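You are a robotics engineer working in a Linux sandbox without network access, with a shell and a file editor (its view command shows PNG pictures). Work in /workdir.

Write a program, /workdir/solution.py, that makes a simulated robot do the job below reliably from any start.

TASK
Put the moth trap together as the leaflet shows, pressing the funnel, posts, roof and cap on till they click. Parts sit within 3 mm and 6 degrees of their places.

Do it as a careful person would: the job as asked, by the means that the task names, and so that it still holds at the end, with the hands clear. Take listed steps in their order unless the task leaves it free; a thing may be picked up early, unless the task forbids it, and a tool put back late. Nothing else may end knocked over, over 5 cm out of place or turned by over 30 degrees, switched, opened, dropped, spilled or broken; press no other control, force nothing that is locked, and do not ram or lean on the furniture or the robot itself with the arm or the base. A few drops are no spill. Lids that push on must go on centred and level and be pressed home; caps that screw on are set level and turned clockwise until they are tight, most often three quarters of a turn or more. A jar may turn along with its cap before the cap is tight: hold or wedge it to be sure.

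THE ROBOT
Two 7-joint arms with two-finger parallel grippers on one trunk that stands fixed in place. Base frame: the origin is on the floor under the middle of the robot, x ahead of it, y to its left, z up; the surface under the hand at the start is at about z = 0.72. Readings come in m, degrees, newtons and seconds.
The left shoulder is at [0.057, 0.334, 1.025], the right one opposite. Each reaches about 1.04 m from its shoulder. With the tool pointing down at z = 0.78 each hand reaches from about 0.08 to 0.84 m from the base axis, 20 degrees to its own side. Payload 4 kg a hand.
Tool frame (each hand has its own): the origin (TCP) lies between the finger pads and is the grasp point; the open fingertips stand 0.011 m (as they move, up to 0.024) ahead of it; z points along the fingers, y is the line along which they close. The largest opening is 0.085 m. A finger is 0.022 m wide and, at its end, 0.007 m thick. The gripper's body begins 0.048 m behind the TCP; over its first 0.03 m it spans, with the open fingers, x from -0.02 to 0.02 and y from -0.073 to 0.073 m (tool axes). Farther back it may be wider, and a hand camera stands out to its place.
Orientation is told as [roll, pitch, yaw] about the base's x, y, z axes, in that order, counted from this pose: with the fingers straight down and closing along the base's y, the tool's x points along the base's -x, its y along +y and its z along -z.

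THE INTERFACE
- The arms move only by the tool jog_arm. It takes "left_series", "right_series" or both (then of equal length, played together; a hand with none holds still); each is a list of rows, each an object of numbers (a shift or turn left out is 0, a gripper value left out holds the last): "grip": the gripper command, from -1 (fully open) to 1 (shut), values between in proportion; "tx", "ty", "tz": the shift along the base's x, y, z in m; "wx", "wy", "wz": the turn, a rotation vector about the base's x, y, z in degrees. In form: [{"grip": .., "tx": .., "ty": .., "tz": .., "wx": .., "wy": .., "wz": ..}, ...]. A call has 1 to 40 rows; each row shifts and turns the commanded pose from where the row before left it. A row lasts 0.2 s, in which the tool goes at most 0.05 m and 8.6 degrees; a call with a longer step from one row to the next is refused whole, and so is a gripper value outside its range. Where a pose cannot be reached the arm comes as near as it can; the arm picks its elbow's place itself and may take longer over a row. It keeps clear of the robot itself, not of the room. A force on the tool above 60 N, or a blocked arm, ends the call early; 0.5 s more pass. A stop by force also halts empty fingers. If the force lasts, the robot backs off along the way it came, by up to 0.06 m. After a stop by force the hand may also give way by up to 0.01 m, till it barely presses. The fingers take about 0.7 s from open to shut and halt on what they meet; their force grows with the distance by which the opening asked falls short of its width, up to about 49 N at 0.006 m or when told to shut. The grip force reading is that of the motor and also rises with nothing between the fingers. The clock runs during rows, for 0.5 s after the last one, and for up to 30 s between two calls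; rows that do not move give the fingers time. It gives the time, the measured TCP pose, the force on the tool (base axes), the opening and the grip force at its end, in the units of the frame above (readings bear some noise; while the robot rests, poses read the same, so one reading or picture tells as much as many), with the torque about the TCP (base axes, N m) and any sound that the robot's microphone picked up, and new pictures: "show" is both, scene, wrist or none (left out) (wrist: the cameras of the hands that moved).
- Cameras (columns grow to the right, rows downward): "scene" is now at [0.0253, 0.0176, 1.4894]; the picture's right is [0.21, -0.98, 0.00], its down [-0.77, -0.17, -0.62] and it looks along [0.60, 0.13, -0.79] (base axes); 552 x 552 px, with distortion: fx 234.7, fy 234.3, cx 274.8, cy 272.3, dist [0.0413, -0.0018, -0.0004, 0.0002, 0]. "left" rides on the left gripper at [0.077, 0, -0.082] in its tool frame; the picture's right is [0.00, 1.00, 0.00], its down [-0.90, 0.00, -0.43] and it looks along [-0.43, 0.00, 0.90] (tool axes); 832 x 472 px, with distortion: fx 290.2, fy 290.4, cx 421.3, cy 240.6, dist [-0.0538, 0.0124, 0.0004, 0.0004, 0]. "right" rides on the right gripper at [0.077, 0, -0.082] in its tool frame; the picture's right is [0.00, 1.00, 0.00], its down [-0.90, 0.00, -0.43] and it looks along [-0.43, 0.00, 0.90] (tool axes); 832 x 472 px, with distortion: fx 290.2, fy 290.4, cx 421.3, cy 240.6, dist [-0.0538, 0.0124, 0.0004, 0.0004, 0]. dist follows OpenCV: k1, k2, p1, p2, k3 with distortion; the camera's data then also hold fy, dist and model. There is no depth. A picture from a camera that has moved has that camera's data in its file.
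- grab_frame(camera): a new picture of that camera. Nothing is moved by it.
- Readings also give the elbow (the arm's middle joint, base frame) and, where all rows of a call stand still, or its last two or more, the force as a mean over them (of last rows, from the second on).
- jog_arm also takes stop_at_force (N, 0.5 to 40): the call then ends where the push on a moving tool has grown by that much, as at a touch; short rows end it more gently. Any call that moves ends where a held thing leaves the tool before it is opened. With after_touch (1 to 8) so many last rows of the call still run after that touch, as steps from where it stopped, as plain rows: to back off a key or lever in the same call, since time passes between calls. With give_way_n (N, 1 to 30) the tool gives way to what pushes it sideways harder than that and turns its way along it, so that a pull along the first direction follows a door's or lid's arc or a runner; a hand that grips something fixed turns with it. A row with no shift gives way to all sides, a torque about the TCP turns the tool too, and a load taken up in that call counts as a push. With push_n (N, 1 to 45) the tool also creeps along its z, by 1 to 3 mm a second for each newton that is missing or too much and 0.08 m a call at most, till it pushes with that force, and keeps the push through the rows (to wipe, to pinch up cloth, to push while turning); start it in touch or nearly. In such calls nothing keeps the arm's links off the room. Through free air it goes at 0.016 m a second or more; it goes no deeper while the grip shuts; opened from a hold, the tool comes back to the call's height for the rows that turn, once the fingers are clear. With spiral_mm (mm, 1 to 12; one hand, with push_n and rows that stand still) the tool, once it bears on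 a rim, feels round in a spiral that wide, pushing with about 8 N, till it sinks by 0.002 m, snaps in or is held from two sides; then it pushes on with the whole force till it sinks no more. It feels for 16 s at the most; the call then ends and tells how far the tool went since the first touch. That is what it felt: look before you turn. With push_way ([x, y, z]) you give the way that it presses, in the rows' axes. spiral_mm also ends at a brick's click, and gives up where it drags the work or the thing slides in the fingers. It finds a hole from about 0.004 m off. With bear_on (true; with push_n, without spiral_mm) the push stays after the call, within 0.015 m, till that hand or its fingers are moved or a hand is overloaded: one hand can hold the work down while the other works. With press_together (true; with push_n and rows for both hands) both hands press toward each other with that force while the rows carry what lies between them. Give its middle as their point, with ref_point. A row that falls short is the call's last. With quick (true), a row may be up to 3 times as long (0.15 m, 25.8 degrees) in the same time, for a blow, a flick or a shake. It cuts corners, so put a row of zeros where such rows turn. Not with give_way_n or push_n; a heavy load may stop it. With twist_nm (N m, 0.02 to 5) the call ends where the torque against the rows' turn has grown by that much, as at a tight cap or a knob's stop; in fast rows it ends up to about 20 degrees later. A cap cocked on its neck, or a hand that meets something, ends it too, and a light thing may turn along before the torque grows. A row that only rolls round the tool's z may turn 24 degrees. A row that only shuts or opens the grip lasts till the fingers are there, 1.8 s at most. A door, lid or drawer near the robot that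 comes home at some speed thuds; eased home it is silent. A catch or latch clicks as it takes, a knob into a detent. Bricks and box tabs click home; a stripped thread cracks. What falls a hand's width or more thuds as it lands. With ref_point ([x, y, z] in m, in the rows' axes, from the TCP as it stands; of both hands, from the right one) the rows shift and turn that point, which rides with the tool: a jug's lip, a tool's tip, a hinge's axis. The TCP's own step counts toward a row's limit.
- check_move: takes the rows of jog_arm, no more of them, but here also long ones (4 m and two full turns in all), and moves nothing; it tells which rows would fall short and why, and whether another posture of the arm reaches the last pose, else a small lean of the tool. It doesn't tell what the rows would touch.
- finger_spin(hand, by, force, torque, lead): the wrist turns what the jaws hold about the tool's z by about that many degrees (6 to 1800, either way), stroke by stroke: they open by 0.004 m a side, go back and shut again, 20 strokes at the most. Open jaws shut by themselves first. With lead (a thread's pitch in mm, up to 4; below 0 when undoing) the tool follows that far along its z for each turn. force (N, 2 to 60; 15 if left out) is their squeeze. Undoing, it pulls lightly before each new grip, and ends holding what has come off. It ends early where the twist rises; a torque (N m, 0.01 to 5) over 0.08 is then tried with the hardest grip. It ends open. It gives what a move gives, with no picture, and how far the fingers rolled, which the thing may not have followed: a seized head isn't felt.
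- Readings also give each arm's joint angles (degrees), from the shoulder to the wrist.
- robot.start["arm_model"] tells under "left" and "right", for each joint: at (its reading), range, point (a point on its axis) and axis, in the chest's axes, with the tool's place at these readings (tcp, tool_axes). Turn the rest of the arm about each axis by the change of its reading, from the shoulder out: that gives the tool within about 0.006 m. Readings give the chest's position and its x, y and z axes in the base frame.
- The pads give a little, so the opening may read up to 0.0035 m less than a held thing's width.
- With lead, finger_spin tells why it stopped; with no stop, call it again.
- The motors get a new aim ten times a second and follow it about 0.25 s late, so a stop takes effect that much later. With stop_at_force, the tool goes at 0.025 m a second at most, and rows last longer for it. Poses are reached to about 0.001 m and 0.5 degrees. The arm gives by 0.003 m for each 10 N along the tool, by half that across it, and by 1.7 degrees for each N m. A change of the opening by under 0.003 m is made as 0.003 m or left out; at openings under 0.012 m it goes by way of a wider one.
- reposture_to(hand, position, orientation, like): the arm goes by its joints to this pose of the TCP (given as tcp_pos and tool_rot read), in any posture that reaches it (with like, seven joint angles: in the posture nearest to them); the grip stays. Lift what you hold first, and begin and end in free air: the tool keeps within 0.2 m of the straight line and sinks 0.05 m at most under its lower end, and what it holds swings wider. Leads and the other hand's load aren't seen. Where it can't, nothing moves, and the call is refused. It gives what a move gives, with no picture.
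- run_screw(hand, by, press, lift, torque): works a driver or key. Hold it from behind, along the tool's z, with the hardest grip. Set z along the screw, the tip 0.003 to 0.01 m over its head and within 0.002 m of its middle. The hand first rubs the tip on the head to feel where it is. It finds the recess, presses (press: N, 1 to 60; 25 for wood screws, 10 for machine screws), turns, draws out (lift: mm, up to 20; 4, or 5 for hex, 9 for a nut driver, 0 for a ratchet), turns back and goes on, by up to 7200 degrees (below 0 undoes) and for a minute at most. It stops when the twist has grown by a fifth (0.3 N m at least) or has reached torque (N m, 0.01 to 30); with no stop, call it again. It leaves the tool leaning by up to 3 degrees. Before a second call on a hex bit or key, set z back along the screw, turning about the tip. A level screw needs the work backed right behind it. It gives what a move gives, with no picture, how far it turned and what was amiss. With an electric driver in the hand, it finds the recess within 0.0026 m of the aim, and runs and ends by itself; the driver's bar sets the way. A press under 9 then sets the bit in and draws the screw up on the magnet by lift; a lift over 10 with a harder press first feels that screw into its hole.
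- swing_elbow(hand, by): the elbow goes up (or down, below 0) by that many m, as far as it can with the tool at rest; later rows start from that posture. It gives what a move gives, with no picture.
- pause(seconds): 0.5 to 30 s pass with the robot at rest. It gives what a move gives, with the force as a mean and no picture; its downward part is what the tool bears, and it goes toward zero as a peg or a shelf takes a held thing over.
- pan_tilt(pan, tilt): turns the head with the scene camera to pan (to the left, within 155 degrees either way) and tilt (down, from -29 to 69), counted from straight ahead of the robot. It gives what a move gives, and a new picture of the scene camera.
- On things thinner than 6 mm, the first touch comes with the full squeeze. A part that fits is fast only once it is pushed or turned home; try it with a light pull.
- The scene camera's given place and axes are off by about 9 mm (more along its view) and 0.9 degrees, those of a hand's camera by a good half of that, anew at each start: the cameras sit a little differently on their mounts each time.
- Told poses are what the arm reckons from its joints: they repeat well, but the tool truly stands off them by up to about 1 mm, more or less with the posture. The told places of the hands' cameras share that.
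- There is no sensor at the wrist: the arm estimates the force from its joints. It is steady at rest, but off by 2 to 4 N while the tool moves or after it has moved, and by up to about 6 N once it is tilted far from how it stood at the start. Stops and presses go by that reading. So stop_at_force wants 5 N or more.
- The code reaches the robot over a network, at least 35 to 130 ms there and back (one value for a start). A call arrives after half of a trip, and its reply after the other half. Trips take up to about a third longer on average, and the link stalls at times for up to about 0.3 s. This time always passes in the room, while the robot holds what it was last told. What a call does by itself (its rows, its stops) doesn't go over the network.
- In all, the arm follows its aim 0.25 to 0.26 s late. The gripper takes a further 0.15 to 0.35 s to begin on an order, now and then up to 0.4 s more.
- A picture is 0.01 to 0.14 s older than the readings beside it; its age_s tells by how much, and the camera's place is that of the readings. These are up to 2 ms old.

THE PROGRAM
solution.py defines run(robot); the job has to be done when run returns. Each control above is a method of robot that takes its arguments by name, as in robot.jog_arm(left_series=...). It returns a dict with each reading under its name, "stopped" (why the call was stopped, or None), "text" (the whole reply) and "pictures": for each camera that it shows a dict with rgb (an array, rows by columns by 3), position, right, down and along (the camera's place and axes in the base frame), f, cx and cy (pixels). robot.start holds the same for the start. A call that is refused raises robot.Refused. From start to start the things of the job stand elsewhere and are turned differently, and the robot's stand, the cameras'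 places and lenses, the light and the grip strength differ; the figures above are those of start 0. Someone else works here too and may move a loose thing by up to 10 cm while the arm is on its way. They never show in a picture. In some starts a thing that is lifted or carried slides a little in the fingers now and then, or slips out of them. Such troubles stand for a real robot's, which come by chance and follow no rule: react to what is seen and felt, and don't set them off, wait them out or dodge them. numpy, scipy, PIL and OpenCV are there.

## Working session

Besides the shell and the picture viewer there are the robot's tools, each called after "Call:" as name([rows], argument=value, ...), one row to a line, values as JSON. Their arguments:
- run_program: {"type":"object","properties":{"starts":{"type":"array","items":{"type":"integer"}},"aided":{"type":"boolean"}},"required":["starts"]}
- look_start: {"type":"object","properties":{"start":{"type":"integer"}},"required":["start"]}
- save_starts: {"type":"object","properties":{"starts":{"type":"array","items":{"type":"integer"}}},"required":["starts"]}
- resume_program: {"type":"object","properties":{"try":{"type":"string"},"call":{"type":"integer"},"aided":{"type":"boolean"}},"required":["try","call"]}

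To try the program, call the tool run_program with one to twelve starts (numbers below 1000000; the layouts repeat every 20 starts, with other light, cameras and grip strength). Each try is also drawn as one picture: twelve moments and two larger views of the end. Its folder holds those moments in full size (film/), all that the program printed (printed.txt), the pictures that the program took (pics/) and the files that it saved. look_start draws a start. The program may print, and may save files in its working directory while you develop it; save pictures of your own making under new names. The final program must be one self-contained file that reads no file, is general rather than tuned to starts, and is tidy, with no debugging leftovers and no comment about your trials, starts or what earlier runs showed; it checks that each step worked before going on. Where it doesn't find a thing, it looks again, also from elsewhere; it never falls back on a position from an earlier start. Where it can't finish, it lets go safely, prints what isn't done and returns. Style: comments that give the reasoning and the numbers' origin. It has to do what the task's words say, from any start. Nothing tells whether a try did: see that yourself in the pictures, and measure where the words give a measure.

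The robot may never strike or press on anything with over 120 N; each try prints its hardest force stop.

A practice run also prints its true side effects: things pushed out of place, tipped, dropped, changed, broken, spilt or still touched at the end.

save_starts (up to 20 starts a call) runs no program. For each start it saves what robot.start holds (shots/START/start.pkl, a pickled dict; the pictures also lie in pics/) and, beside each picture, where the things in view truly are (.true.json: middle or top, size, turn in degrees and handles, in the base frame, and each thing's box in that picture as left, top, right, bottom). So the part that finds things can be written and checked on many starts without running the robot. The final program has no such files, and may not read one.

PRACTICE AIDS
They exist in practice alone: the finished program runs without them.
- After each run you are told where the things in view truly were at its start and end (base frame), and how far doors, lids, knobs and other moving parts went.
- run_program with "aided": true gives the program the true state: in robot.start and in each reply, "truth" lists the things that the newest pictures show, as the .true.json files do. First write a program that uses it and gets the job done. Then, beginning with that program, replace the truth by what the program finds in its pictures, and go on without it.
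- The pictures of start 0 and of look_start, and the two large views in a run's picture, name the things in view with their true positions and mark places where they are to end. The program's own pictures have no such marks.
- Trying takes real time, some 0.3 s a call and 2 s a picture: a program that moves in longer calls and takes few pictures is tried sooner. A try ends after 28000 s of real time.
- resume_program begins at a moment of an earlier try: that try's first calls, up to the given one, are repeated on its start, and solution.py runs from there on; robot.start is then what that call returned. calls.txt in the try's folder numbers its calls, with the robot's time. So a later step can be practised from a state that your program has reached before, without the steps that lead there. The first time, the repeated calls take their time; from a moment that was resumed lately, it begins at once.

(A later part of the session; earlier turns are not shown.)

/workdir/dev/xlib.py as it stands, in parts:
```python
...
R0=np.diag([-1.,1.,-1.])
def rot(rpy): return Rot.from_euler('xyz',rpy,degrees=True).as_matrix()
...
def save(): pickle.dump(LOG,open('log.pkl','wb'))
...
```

Call:
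run_program(starts=[0], aided=true)

```text
start 0: the program ran to its end; ended at 83 s after 42 calls; force stops 0; side effects: none; picture: runs/004_start0/film.png
truly, at the start (base frame, m): trap bucket middle [0.66, 0.1, 0.77], turned -90.0 degrees; lure cage middle [0.678, 0.452, 0.756], turned -112.0 degrees; trap funnel middle [0.523, 0.3, 0.754], turned -62.0 degrees; trap post middle [0.522, -0.111, 0.758], turned -73.0 degrees; trap post middle [0.536, -0.159, 0.758], turned -73.0 degrees; trap post middle [0.55, -0.207, 0.758], turned -73.0 degrees; trap roof middle [0.742, -0.116, 0.733], turned 173.0 degrees; cage cap middle [0.59, 0.568, 0.728], turned 16.0 degrees; post rack middle [0.536, -0.159, 0.73], turned -73.0 degrees; cage stand middle [0.59, 0.48, 0.733], turned -90.0 degrees
truly, at the end (base frame, m): trap bucket middle [0.56, 0.001, 0.77], turned -90.0 degrees; lure cage middle [0.678, 0.452, 0.756], turned -112.0 degrees; trap funnel middle [0.523, 0.3, 0.754], turned -62.0 degrees; trap post middle [0.522, -0.111, 0.758], turned -73.0 degrees; trap post middle [0.536, -0.159, 0.758], turned -73.0 degrees; trap post middle [0.594, -0.266, 0.727], turned -18.0 degrees; trap roof middle [0.742, -0.116, 0.733], turned 173.0 degrees; cage cap middle [0.59, 0.568, 0.728], turned 16.0 degrees; post rack middle [0.536, -0.159, 0.73], turned -73.0 degrees; leaflet middle [0.977, 0.118, 0.853], turned -89.0 degrees
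row 6: joint 4 at its end (1 is at the shoulder); short by 0.006 m and 3.0 degrees)
funnel l 45.9 [0.4132, 0.296, 0.9643] [0.1, -40.3, 0.1] F [2.2, -2.1, -0.4] M [0.45, 0.23, 0.19] gap 0.0853 0.1  left hand out of reach, approached as far as the arm can: row 1 (row 1: joint 4 at its end (1 is at the shoulder); short by 0.033 m and 6.0 degrees)
funnel l 48.8 [0.5235, 0.3003, 0.8998] [-0.2, -0.1, -0.2] F [1.26, -1.91, 0.37] M [0.27, 0.19, 0.01] gap 0.0853 0.0  
funnel l 51.4 [0.5226, 0.2999, 0.8399] [0.2, 0.2, 60.3] F [0.44, -1.21, -1.31] M [0.21, 0.06, 0.09] gap 0.0853 0.1  
funnel l 54.0 [0.5226, 0.3004, 0.8398] [0.0, 0.1, 119.7] F [1.08, -0.85, -1.03] M [0.02, 0.06, -0.2] gap 0.0853 0.0  
 l 58.2 [0.5998, 0.4511, 0.9296] [-0.6, -40.1, 0.4] F [1.99, -3.71, -1.68] M [0.54, 0.06, 0.38] gap 0.0853 0.1  
cage l 61.0 [0.6855, 0.4517, 0.8158] [0.4, -55.0, -0.3] F [5.47, -4.01, -2.14] M [0.47, 0.17, 0.5] gap 0.0853 0.1  
 l 63.2 [0.601, 0.5499, 0.881] [-0.3, -40.1, 0.1] F [2.18, -2.6, -1.45] M [0.42, 0.09, 0.23] gap 0.0853 0.0  
cap l 65.0 [0.6121, 0.5681, 0.7859] [0.2, -50.0, -0.1] F [4.51, -3.34, -2.3] M [0.32, 0.08, 0.2] gap 0.0853 0.1  
 l 68.6 [0.6001, 0.2994, 0.9798] [0.3, -20.2, 0.3] F [1.98, -2.34, -0.31] M [0.43, 0.26, 0.14] gap 0.0853 0.0  
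bucket l 70.6 [0.66, 0.1701, 0.8597] [-0.3, 0.2, 0.1] F [1.59, -0.9, -0.56] M [0.14, 0.18, -0.02] gap 0.0425 0.1  
 l 73.6 [0.6599, 0.1691, 0.8102] [0.0, 0.2, -0.3] F [-0.2, -0.39, -0.37] M [0.14, -0.12, -0.05] gap 0.0425 0.0  
grip l 75.5 [0.6604, 0.1669, 0.8148] [-1.8, 0.1, -0.4] F [-0.58, -1.16, 3.34] M [-0.72, -0.05, -0.32] gap 0.0058 47.2  
 l 76.7 [0.6606, 0.1692, 0.8205] [-0.2, 0.3, -0.3] F [-0.13, -0.05, 0.2] M [-0.14, -0.03, -0.26] gap 0.005 46.7  
 l 78.4 [0.5601, 0.0692, 0.8204] [-0.3, 0.2, -0.2] F [0.95, 0.75, 0.41] M [-0.29, 0.07, -0.05] gap 0.005 46.8  
 l 79.6 [0.5604, 0.0684, 0.8189] [-0.9, 0.0, -0.4] F [0.9, -0.5, -0.7] M [-0.22, 0.23, -0.15] gap 0.005 47.3 STOP stopped in row 1 (left hand): the force on the tool changed by as much as was asked; the commanded pose now lies on the row's line, as far along as the tool got stopped in row 1 (left hand): the force on the tool changed by as much as was asked; the commanded pose now lies on the row's line, as far along as the tool got
grip l 80.8 [0.5604, 0.0692, 0.8177] [0.0, -0.2, -0.4] F [0.52, -0.17, -0.6] M [0.12, -0.01, 0.14] gap 0.0299 0.1  
 l 82.6 [0.5603, 0.0686, 0.9682] [-0.1, -0.2, -0.3] F [0.92, 0.07, -1.1] M [0.1, 0.1, -0.08] gap 0.0299 0.1
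```

```bash
cd /workdir; ls runs/004_start0; head -30 runs/004_start0/printed.txt | cut -c1-330; cat > dev/mont.py <<'E'
import sys,glob
from PIL import Image,ImageDraw
def mont(files,out,cols=2,scale=1.0,crop=None):
    ims=[Image.open(f).convert('RGB') for f in files]
    if crop: ims=[im.crop(crop) for im in ims]
    w=int(max(i.width for i in ims)*scale);h=int(max(i.height for i in ims)*scale)
    W=Image.new('RGB',(w*cols,h*((len(ims)+cols-1)//cols)))
    for i,(im,f) in enumerate(zip(ims,files)):
        im=im.resize((int(im.width*scale),int(im.height*scale)),Image.LANCZOS)
        ImageDraw.Draw(im).text((3,3),'/'.join(f.split('/')[-3::2]),fill=(255,0,255))
        W.paste(im,(i%cols*w,i//cols*h))
    W.save(out)
if __name__=='__main__':
    import argparse
    a=argparse.ArgumentParser();a.add_argument('f',nargs='+');a.add_argument('-c',type=int,default=2);a.add_argument('-s',type=float,default=1);a.add_argument('-x',default=None);a.add_argument('-o',default='/workdir/pics/m.png')
    a=a.parse_args();mont(a.f,a.o,a.c,a.s,tuple(map(int,a.x.split(','))) if a.x else None)
E
ls runs/004_start0/pics/*.png; python3 dev/mont.py $(ls runs/004_start0/pics/*.png | grep -v -E "000_|scene" | head -15) -c 3 -s 0.75
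```

```text
calls.txt
film
film.png
log.pkl
pics
printed.txt
solution.py
{'name': 'trap bucket', 'centre': [0.66, 0.1, 0.77], 'size': [0.144, 0.144, 0.1], 'yaw': -90.0, 'tilt': 0, 'foot_top_z': [0.72, 0.82]}
small r 1.2 [0.4375, -0.1417, 1.0927] [0.0, 0.0, 0.0] F [-0.01, -0.02, 0.02] M [-0.02, -0.02, 0.0] gap 0.0853 0.0  
small r 2.4 [0.4384, -0.1415, 1.0925] [0.0, 0.0, 0.0] F [-0.06, 0.08, -0.06] M [-0.04, 0.03, -0.02] gap 0.0853 0.0  
small r 3.6 [0.4384, -0.1415, 1.0926] [0.0, 0.0, 0.0] F [-0.13, 0.48, -0.08] M [-0.05, 0.01, -0.01] gap 0.0853 0.1  
small r 4.8 [0.4384, -0.1415, 1.0926] [0.0, 0.0, 0.0] F [-0.12, 0.48, -0.08] M [-0.05, 0.05, -0.01] gap 0.0853 0.0  
small r 5.9 [0.4384, -0.1415, 1.0926] [0.0, 0.0, 0.0] F [-0.13, 0.5, -0.08] M [-0.06, 0.03, -0.02] gap 0.0853 0.0  
small r 7.1 [0.4384, -0.1415, 1.0926] [0.0, 0.0, 0.0] F [-0.12, 0.52, -0.11] M [-0.04, 0.01, -0.01] gap 0.0853 0.1  
small r 8.3 [0.4375, -0.1416, 1.093] [0.0, 0.0, 0.0] F [0.15, 0.81, 0.15] M [-0.13, 0.07, 0.0] gap 0.0853 0.2  
small r 9.5 [0.4375, -0.1416, 1.093] [0.0, 0.0, 0.0] F [0.26, 0.86, 0.16] M [-0.07, 0.1, 0.0] gap 0.0853 0.1  
none r 10.6 [0.4375, -0.1416, 1.093] [0.0, 0.0, 0.0] F [0.27, 0.84, 0.14] M [-0.12, 0.08, -0.01] gap 0.0853 0.0  
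none r 11.8 [0.4375, -0.1416, 1.093] [0.0, 0.0, 0.0] F [0.24, 0.87, 0.14] M [-0.14, 0.07, 0.0] gap 0.0853 0.0  
 r 15.7 [0.3996, -0.1594, 0.9499] [-0.2, -49.9, 0.2] F [-0.77, 0.4, 3.73] M [-0.18, 0.18, -0.04] gap 0.0853 0.1  
post r 18.8 [0.5309, -0.1598, 0.8055] [0.4, -55.1, -0.3] F [-0.34, 1.1, 3.79] M [-0.08, 0.44, 0.05] gap 0.0853 0.0  
 r 20.8 [0.5003, -0.1598, 0.9204] [0.1, -30.0, 0.0] F [-1.16, 0.7, 0.93] M [-0.09, 0.08, 0.11] gap 0.0853 0.0  
post r 22.5 [0.5516, -0.1591, 0.7955] [-1.6, -20.4, 0.4] F [-1.13, -1.72, 17.02] M [-0.65, 0.22, 0.08] gap 0.0857 0.1  
post r 24.1 [0.5343, -0.1586, 0.8537] [1.1, 0.5, -0.3] F [0.48, 0.93, -0.62] M [-0.36, 0.17, 0.08] gap 0.0853 0.1  
post r 26.7 [0.5363, -0.1598, 0.8595] [0.0, -0.2, 59.9] F [0.03, 2.05, 0.6] M [-0.2, 0.13, 0.1] gap 0.0853 0.2  
post r 28.3 [0.5357, -0.1588, 0.8601] [0.1, -0.2, 71.3] F [-0.3, 1.0, 1.2] M [-0.25, 0.07, 0.1] gap 0.0853 0.0  right hand out of reach, approached as far as the arm can: row 2 (row 2: joint 6, 7 at its end (1 is at the shoulder); short by 0.001 m and 3.0 degrees)
 r 30.7 [0.5999, -0.1593, 0.9002] [0.0, -29.9, 30.3] F [-0.37, 1.59, 2.64] M [-0.21, 0.3, 0.11] gap 0.0853 0.0  
roof r 32.7 [0.731, -0.1366, 0.8016] [-0.3, -55.0, 35.1] F [1.06, 1.42, 3.7] M [-0.47, 0.65, -0.07] gap 0.0853 0.0  
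roof r 34.7 [0.7003, -0.1157, 0.8801] [-0.1, -20.0, 29.9] F [0.75, 0.98, 0.35] M [-0.28, 0.19, 0.1] gap 0.0853 0.0  
roof r 36.7 [0.7199, -0.1163, 0.7997] [-0.1, 0.0, 0.2] F [0.54, 1.55, 0.42] M [-0.15, -0.04, -0.03] gap 0.0853 0.1  
roof r 38.5 [0.7184, -0.1174, 0.7992] [0.1, 0.0, 35.1] F [-0.8, 1.4, 0.6] M [-0.34, 0.07, 0.18] gap 0.0853 0.1  right hand out of reach, approached as far as the arm can: row 6 (row 6: joint 7 at its end (1 is at the shoulder); short by 0.001 m and 7.0 degrees)
roof r 39.2 [0.7186, -0.1177, 0.7993] [0.0, 0.0, 35.0] F [-0.5, 1.4, 1.3] M [-0.33, 0.13, 0.18] gap 0.0853 0.1  right hand out of reach, approached as far as the arm can: row 1 (row 1: joint 7 at its end (1 is at the shoulder); short by 0.001 m and 7.0 degrees)
 r 42.2 [0.4487, -0.2996, 0.9997] [-0.2, -0.2, 0.6] F [-0.2, 1.33, 0.11] M [-0.13, 0.22, 0.06] gap 0.0853 0.0  
 l 44.7 [0.4131, 0.2964, 0.9662] [0.0, -39.8, 0.2] F [3.5, -2.8, -0.6] M [0.5, 0.34, 0.33] gap 0.0853 0.1  left hand out of reach, approached as far as the arm can: row 6 (row 6: joint 4 at its end (1 is at the shoulder); short by 0.006 m and 3.0 degrees)
funnel l 45.9 [0.4132, 0.296, 0.9643] [0.1, -40.3, 0.1] F [2.2, -2.1, -0.4] M [0.45, 0.23, 0.19] gap 0.0853 0.1  left hand out of reach, approached as far as the arm can: row 1 (row 1: joint 4 at its end (1 is at the shoulder); short by 0.033 m and 6.0 degrees)
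funnel l 48.8 [0.5235, 0.3003, 0.8998] [-0.2, -0.1, -0.2] F [1.26, -1.91, 0.37] M [0.27, 0.19, 0.01] gap 0.0853 0.0  
funnel l 51.4 [0.5226, 0.2999, 0.8399] [0.2, 0.2, 60.3] F [0.44, -1.21, -1.31] M [0.21, 0.06, 0.09] gap 0.0853 0.1  
funnel l 54.0 [0.5226, 0.3004, 0.8398] [0.0, 0.1, 119.7] F [1.08, -0.85, -1.03] M [0.02, 0.06, -0.2] gap 0.0853 0.0  
runs/004_start0/pics/000_left.png
runs/004_start0/pics/000_right.png
runs/004_start0/pics/000_scene.png
runs/004_start0/pics/014_right.png
runs/004_start0/pics/017_right.png
runs/004_start0/pics/018_right.png
runs/004_start0/pics/020_right.png
runs/004_start0/pics/021_right.png
runs/004_start0/pics/024_right.png
runs/004_start0/pics/025_right.png
runs/004_start0/pics/026_right.png
runs/004_start0/pics/028_right.png
runs/004_start0/pics/029_right.png
runs/004_start0/pics/033_left.png
runs/004_start0/pics/034_left.png
runs/004_start0/pics/036_left.png
runs/004_start0/pics/037_left.png
runs/004_start0/pics/040_left.png
runs/004_start0/pics/043_left.png
runs/004_start0/pics/046_left.png
runs/004_start0/pics/050_left.png
runs/004_start0/pics/050_scene.png
runs/004_start0/pics/051_left.png
runs/004_start0/pics/051_scene.png
runs/004_start0/pics/054_left.png
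runs/004_start0/pics/054_scene.png
```

View /workdir/pics/m.png

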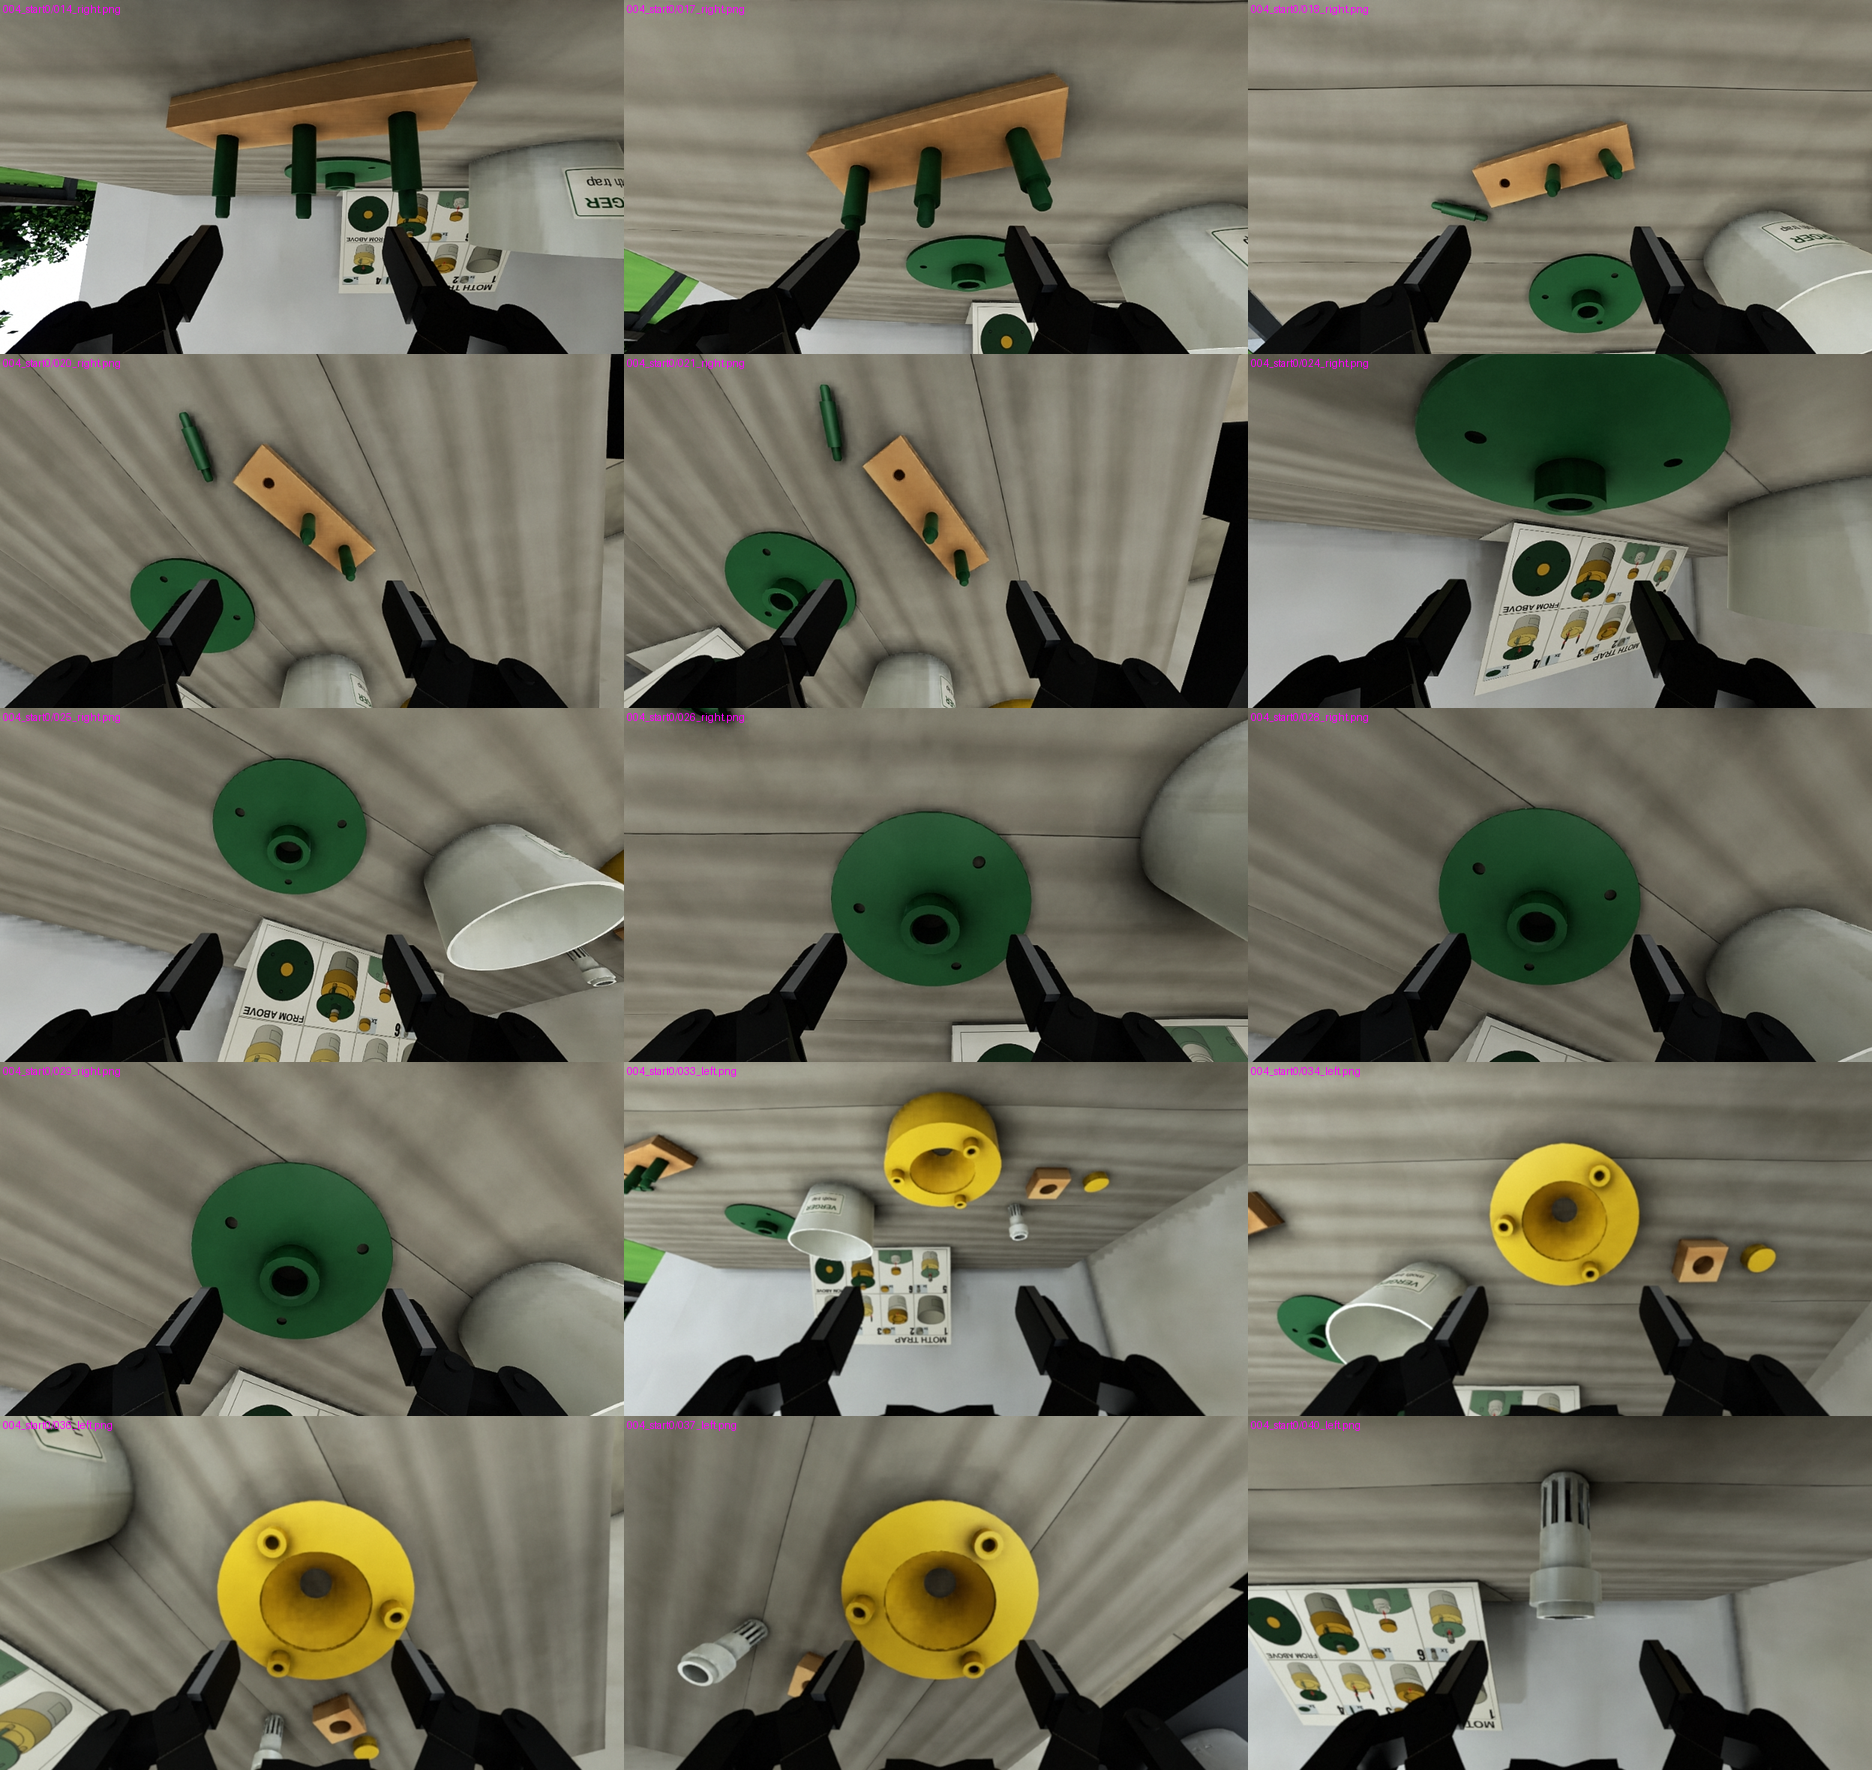

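```bash
cd /workdir; python3 -c "
from PIL import Image
d='runs/004_start0/pics/'
W=Image.new('RGB',(1800,1200))
for i,(n,b) in enumerate([('014_right',(330,140,490,300)),('021_right',(200,20,360,180)),('040_left',(310,60,530,280)),('043_left',(320,130,520,330)),('037_left',(420,110,560,250)),('024_right',(350,100,510,260))]):
    W.paste(Image.open(d+n+'.png').crop(b).resize((600,600),Image.BICUBIC).point(lambda v:255*(v/255)**0.7),(i%3*600,i//3*600))
W.save('pics/m.png')
"; grep -c . runs/004_start0/calls.txt; python3 dev/mont.py runs/004_start0/pics/050_scene.png runs/004_start0/pics/051_scene.png -x 150,150,370,330 -s 3.5 -o pics/m2.png
```

```text
42
```

View /workdir/pics/m.png

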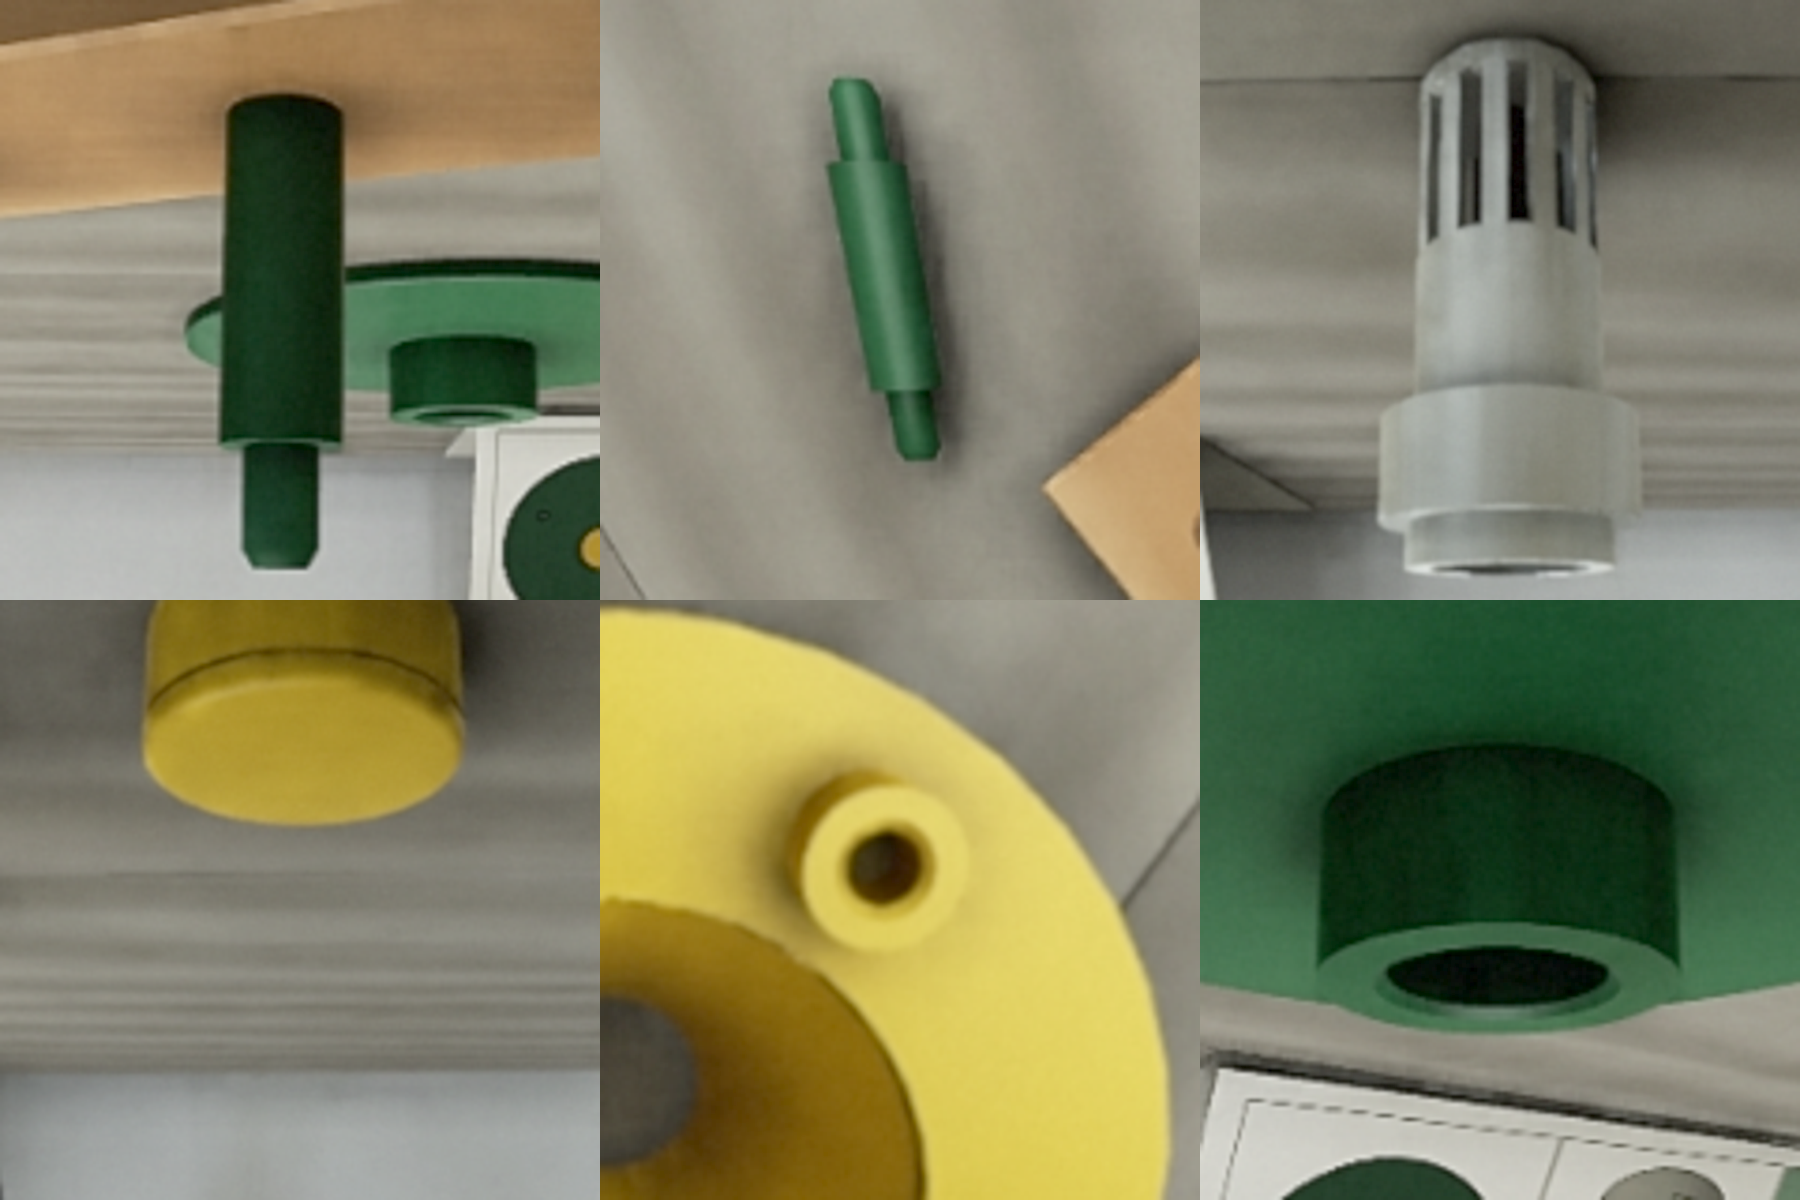

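View /workdir/pics/m2.png

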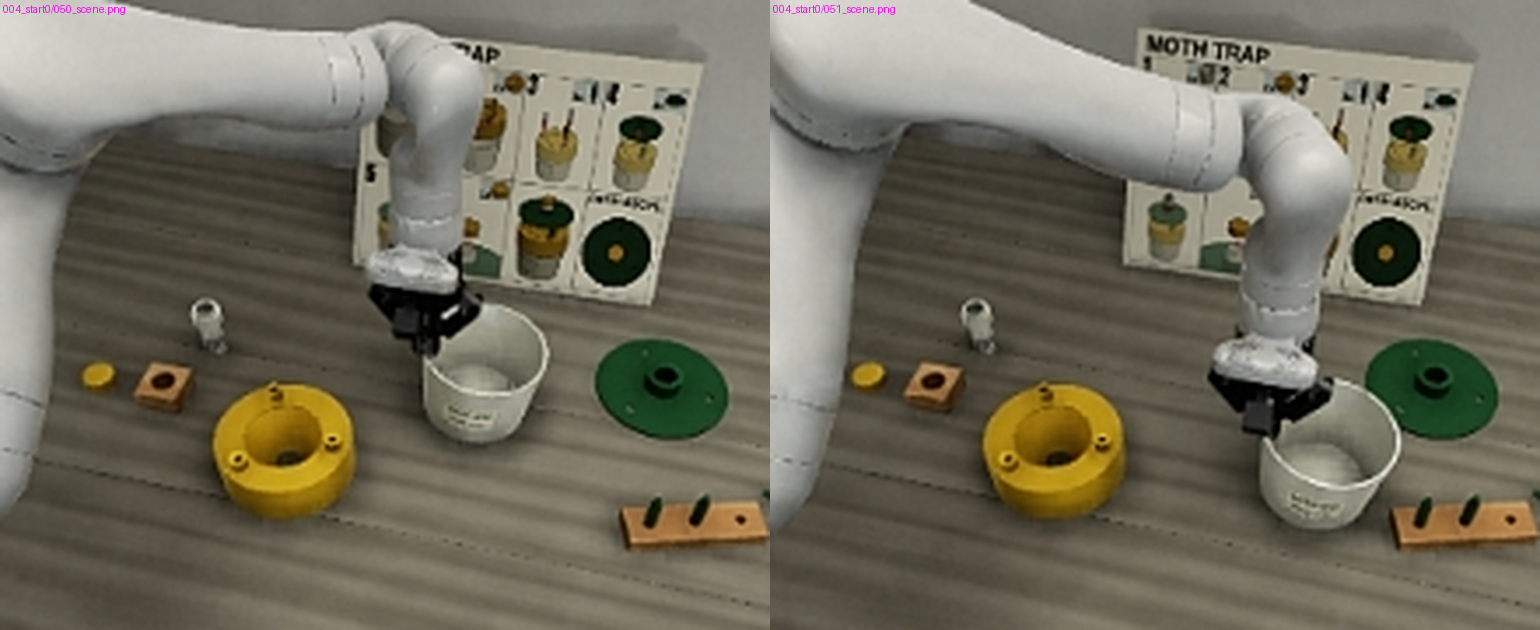

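```bash
cd /workdir; cat > dev/chk.py <<'E'
import pickle,sys,numpy as np
sys.path.insert(0,'dev')
from xlib import *
np.set_printoptions(precision=4,suppress=True,linewidth=200)
for tag,h,r in pickle.load(open('runs/004_start0/log.pkl','rb')):
    p=r['pictures'][h]; Rt=rot(r[h+'_tool_rot'])@R0
    Rc=np.c_[p['right'],p['down'],p['along']]
    print(tag,h,Rt.T@(p['position']-r[h+'_tcp_pos']),Rot.from_matrix(Rt.T@Rc).as_euler('zyx',degrees=True),p['age_s'])
for s in range(0,20,3):
  r=pickle.load(open(f'shots/{s}/start.pkl','rb'))
  for h in ['left','right']:
    p=r['pictures'][h]; Rt=rot(r[h+'_tool_rot'])@R0
    Rc=np.c_[p['right'],p['down'],p['along']]
    print(s,h,Rt.T@(p['position']-r[h+'_tcp_pos']),Rot.from_matrix(Rt.T@Rc).as_euler('zyx',degrees=True),p['f'],p['fy'],p['cx'],p['cy'],p['dist'],r['pictures']['scene']['f'])
E
python3 dev/chk.py
```

```text
post right [ 0.0765  0.0005 -0.0817] [ 90.0128 -25.5247  -0.0171] 0.045
post right [ 0.0768  0.     -0.0821] [ 89.8958 -25.447   -0.1068] 0.044
post right [ 0.0768  0.0001 -0.0818] [ 89.8864 -25.4758  -0.0882] 0.014
post right [ 0.0769  0.0003 -0.0817] [ 89.9131 -25.4844  -0.0788] 0.044
post right [ 0.0769  0.0004 -0.0817] [ 89.9446 -25.5185  -0.0222] 0.041
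roof right [ 0.0764  0.0001 -0.0816] [ 89.9402 -25.4963  -0.1352] 0.018
roof right [ 0.0769  0.0002 -0.0816] [ 89.9303 -25.5109  -0.1116] 0.023
roof right [ 0.077   0.0004 -0.0818] [ 89.9761 -25.4605  -0.0096] 0.017
roof right [ 0.0768  0.0006 -0.0817] [ 89.9298 -25.4729  -0.0239] 0.035
roof right [ 0.0768  0.0005 -0.0817] [ 89.9052 -25.4779  -0.1079] 0.027
funnel left [ 0.0758 -0.0002 -0.0811] [ 89.9371 -25.4827  -0.0592] 0.025
funnel left [ 0.0758 -0.0002 -0.0821] [ 89.8938 -25.4945   0.0012] 0.039
funnel left [ 0.0763 -0.0011 -0.0819] [ 89.944  -25.446   -0.0035] 0.025
funnel left [ 0.0778 -0.0009 -0.082 ] [ 89.9221 -25.5367   0.0009] 0.044
cage left [ 0.0759 -0.0004 -0.0809] [ 89.983  -25.514   -0.0178] 0.021
cap left [ 0.0755 -0.0002 -0.0808] [ 89.9702 -25.4814  -0.0508] 0.047
bucket left [ 0.0753 -0.0001 -0.0819] [ 89.995  -25.4731   0.0457] 0.034
 left [ 0.0758 -0.0001 -0.0817] [ 89.9626 -25.4999  -0.0138] 0.044
 left [ 0.0757 -0.0001 -0.0818] [ 89.9839 -25.4741  -0.0056] 0.039
 left [ 0.0755 -0.0002 -0.0819] [ 89.9907 -25.4568  -0.0529] 0.045
0 left [ 0.0756  0.     -0.0817] [ 89.8874 -25.4402  -0.0318] 290.2 290.4 421.3 240.6 [-0.0538  0.0124  0.0004  0.0004  0.    ] 234.7
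0 right [ 0.077   0.0006 -0.0818] [ 89.9807 -25.4875  -0.0165] 290.2 290.4 421.3 240.6 [-0.0538  0.0124  0.0004  0.0004  0.    ] 234.7
3 left [ 0.0756  0.0013 -0.0823] [ 90.0644 -25.4939   0.0295] 290.2 290.4 421.3 240.6 [-0.0538  0.0124  0.0004  0.0004  0.    ] 263.3
3 right [ 0.0774  0.     -0.0818] [ 90.0165 -25.4579  -0.0122] 290.2 290.4 421.3 240.6 [-0.0538  0.0124  0.0004  0.0004  0.    ] 263.3
6 left [ 0.0787 -0.0004 -0.0819] [ 90.1239 -25.4477   0.1098] 290.2 290.4 421.3 240.6 [-0.0538  0.0124  0.0004  0.0004  0.    ] 256.6
6 right [ 0.0766 -0.0003 -0.0818] [ 90.1168 -25.4246   0.0643] 290.2 290.4 421.3 240.6 [-0.0538  0.0124  0.0004  0.0004  0.    ] 256.6
9 left [ 0.0786  0.001  -0.0822] [ 90.0012 -25.4427   0.0181] 290.2 290.4 421.3 240.6 [-0.0538  0.0124  0.0004  0.0004  0.    ] 259.8
9 right [ 0.0769 -0.0008 -0.0821] [ 89.9434 -25.5042  -0.0641] 290.2 290.4 421.3 240.6 [-0.0538  0.0124  0.0004  0.0004  0.    ] 259.8
12 left [ 0.0755 -0.0008 -0.0817] [ 90.0005 -25.5055  -0.0512] 290.2 290.4 421.3 240.6 [-0.0538  0.0124  0.0004  0.0004  0.    ] 201.8
12 right [ 0.0769  0.0005 -0.0823] [ 89.955 -25.44   -0.016] 290.2 290.4 421.3 240.6 [-0.0538  0.0124  0.0004  0.0004  0.    ] 201.8
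15 left [ 0.0774 -0.001  -0.0818] [ 90.058  -25.4119  -0.0276] 290.2 290.4 421.3 240.6 [-0.0538  0.0124  0.0004  0.0004  0.    ] 267.9
15 right [ 0.0767  0.0001 -0.0817] [ 89.9901 -25.4451  -0.0427] 290.2 290.4 421.3 240.6 [-0.0538  0.0124  0.0004  0.0004  0.    ] 267.9
18 left [ 0.0766  0.0013 -0.0825] [ 89.9151 -25.4913   0.0191] 290.2 290.4 421.3 240.6 [-0.0538  0.0124  0.0004  0.0004  0.    ] 240.4
18 right [ 0.0774 -0.0006 -0.0817] [ 89.8756 -25.4298  -0.0293] 290.2 290.4 421.3 240.6 [-0.0538  0.0124  0.0004  0.0004  0.    ] 240.4
```

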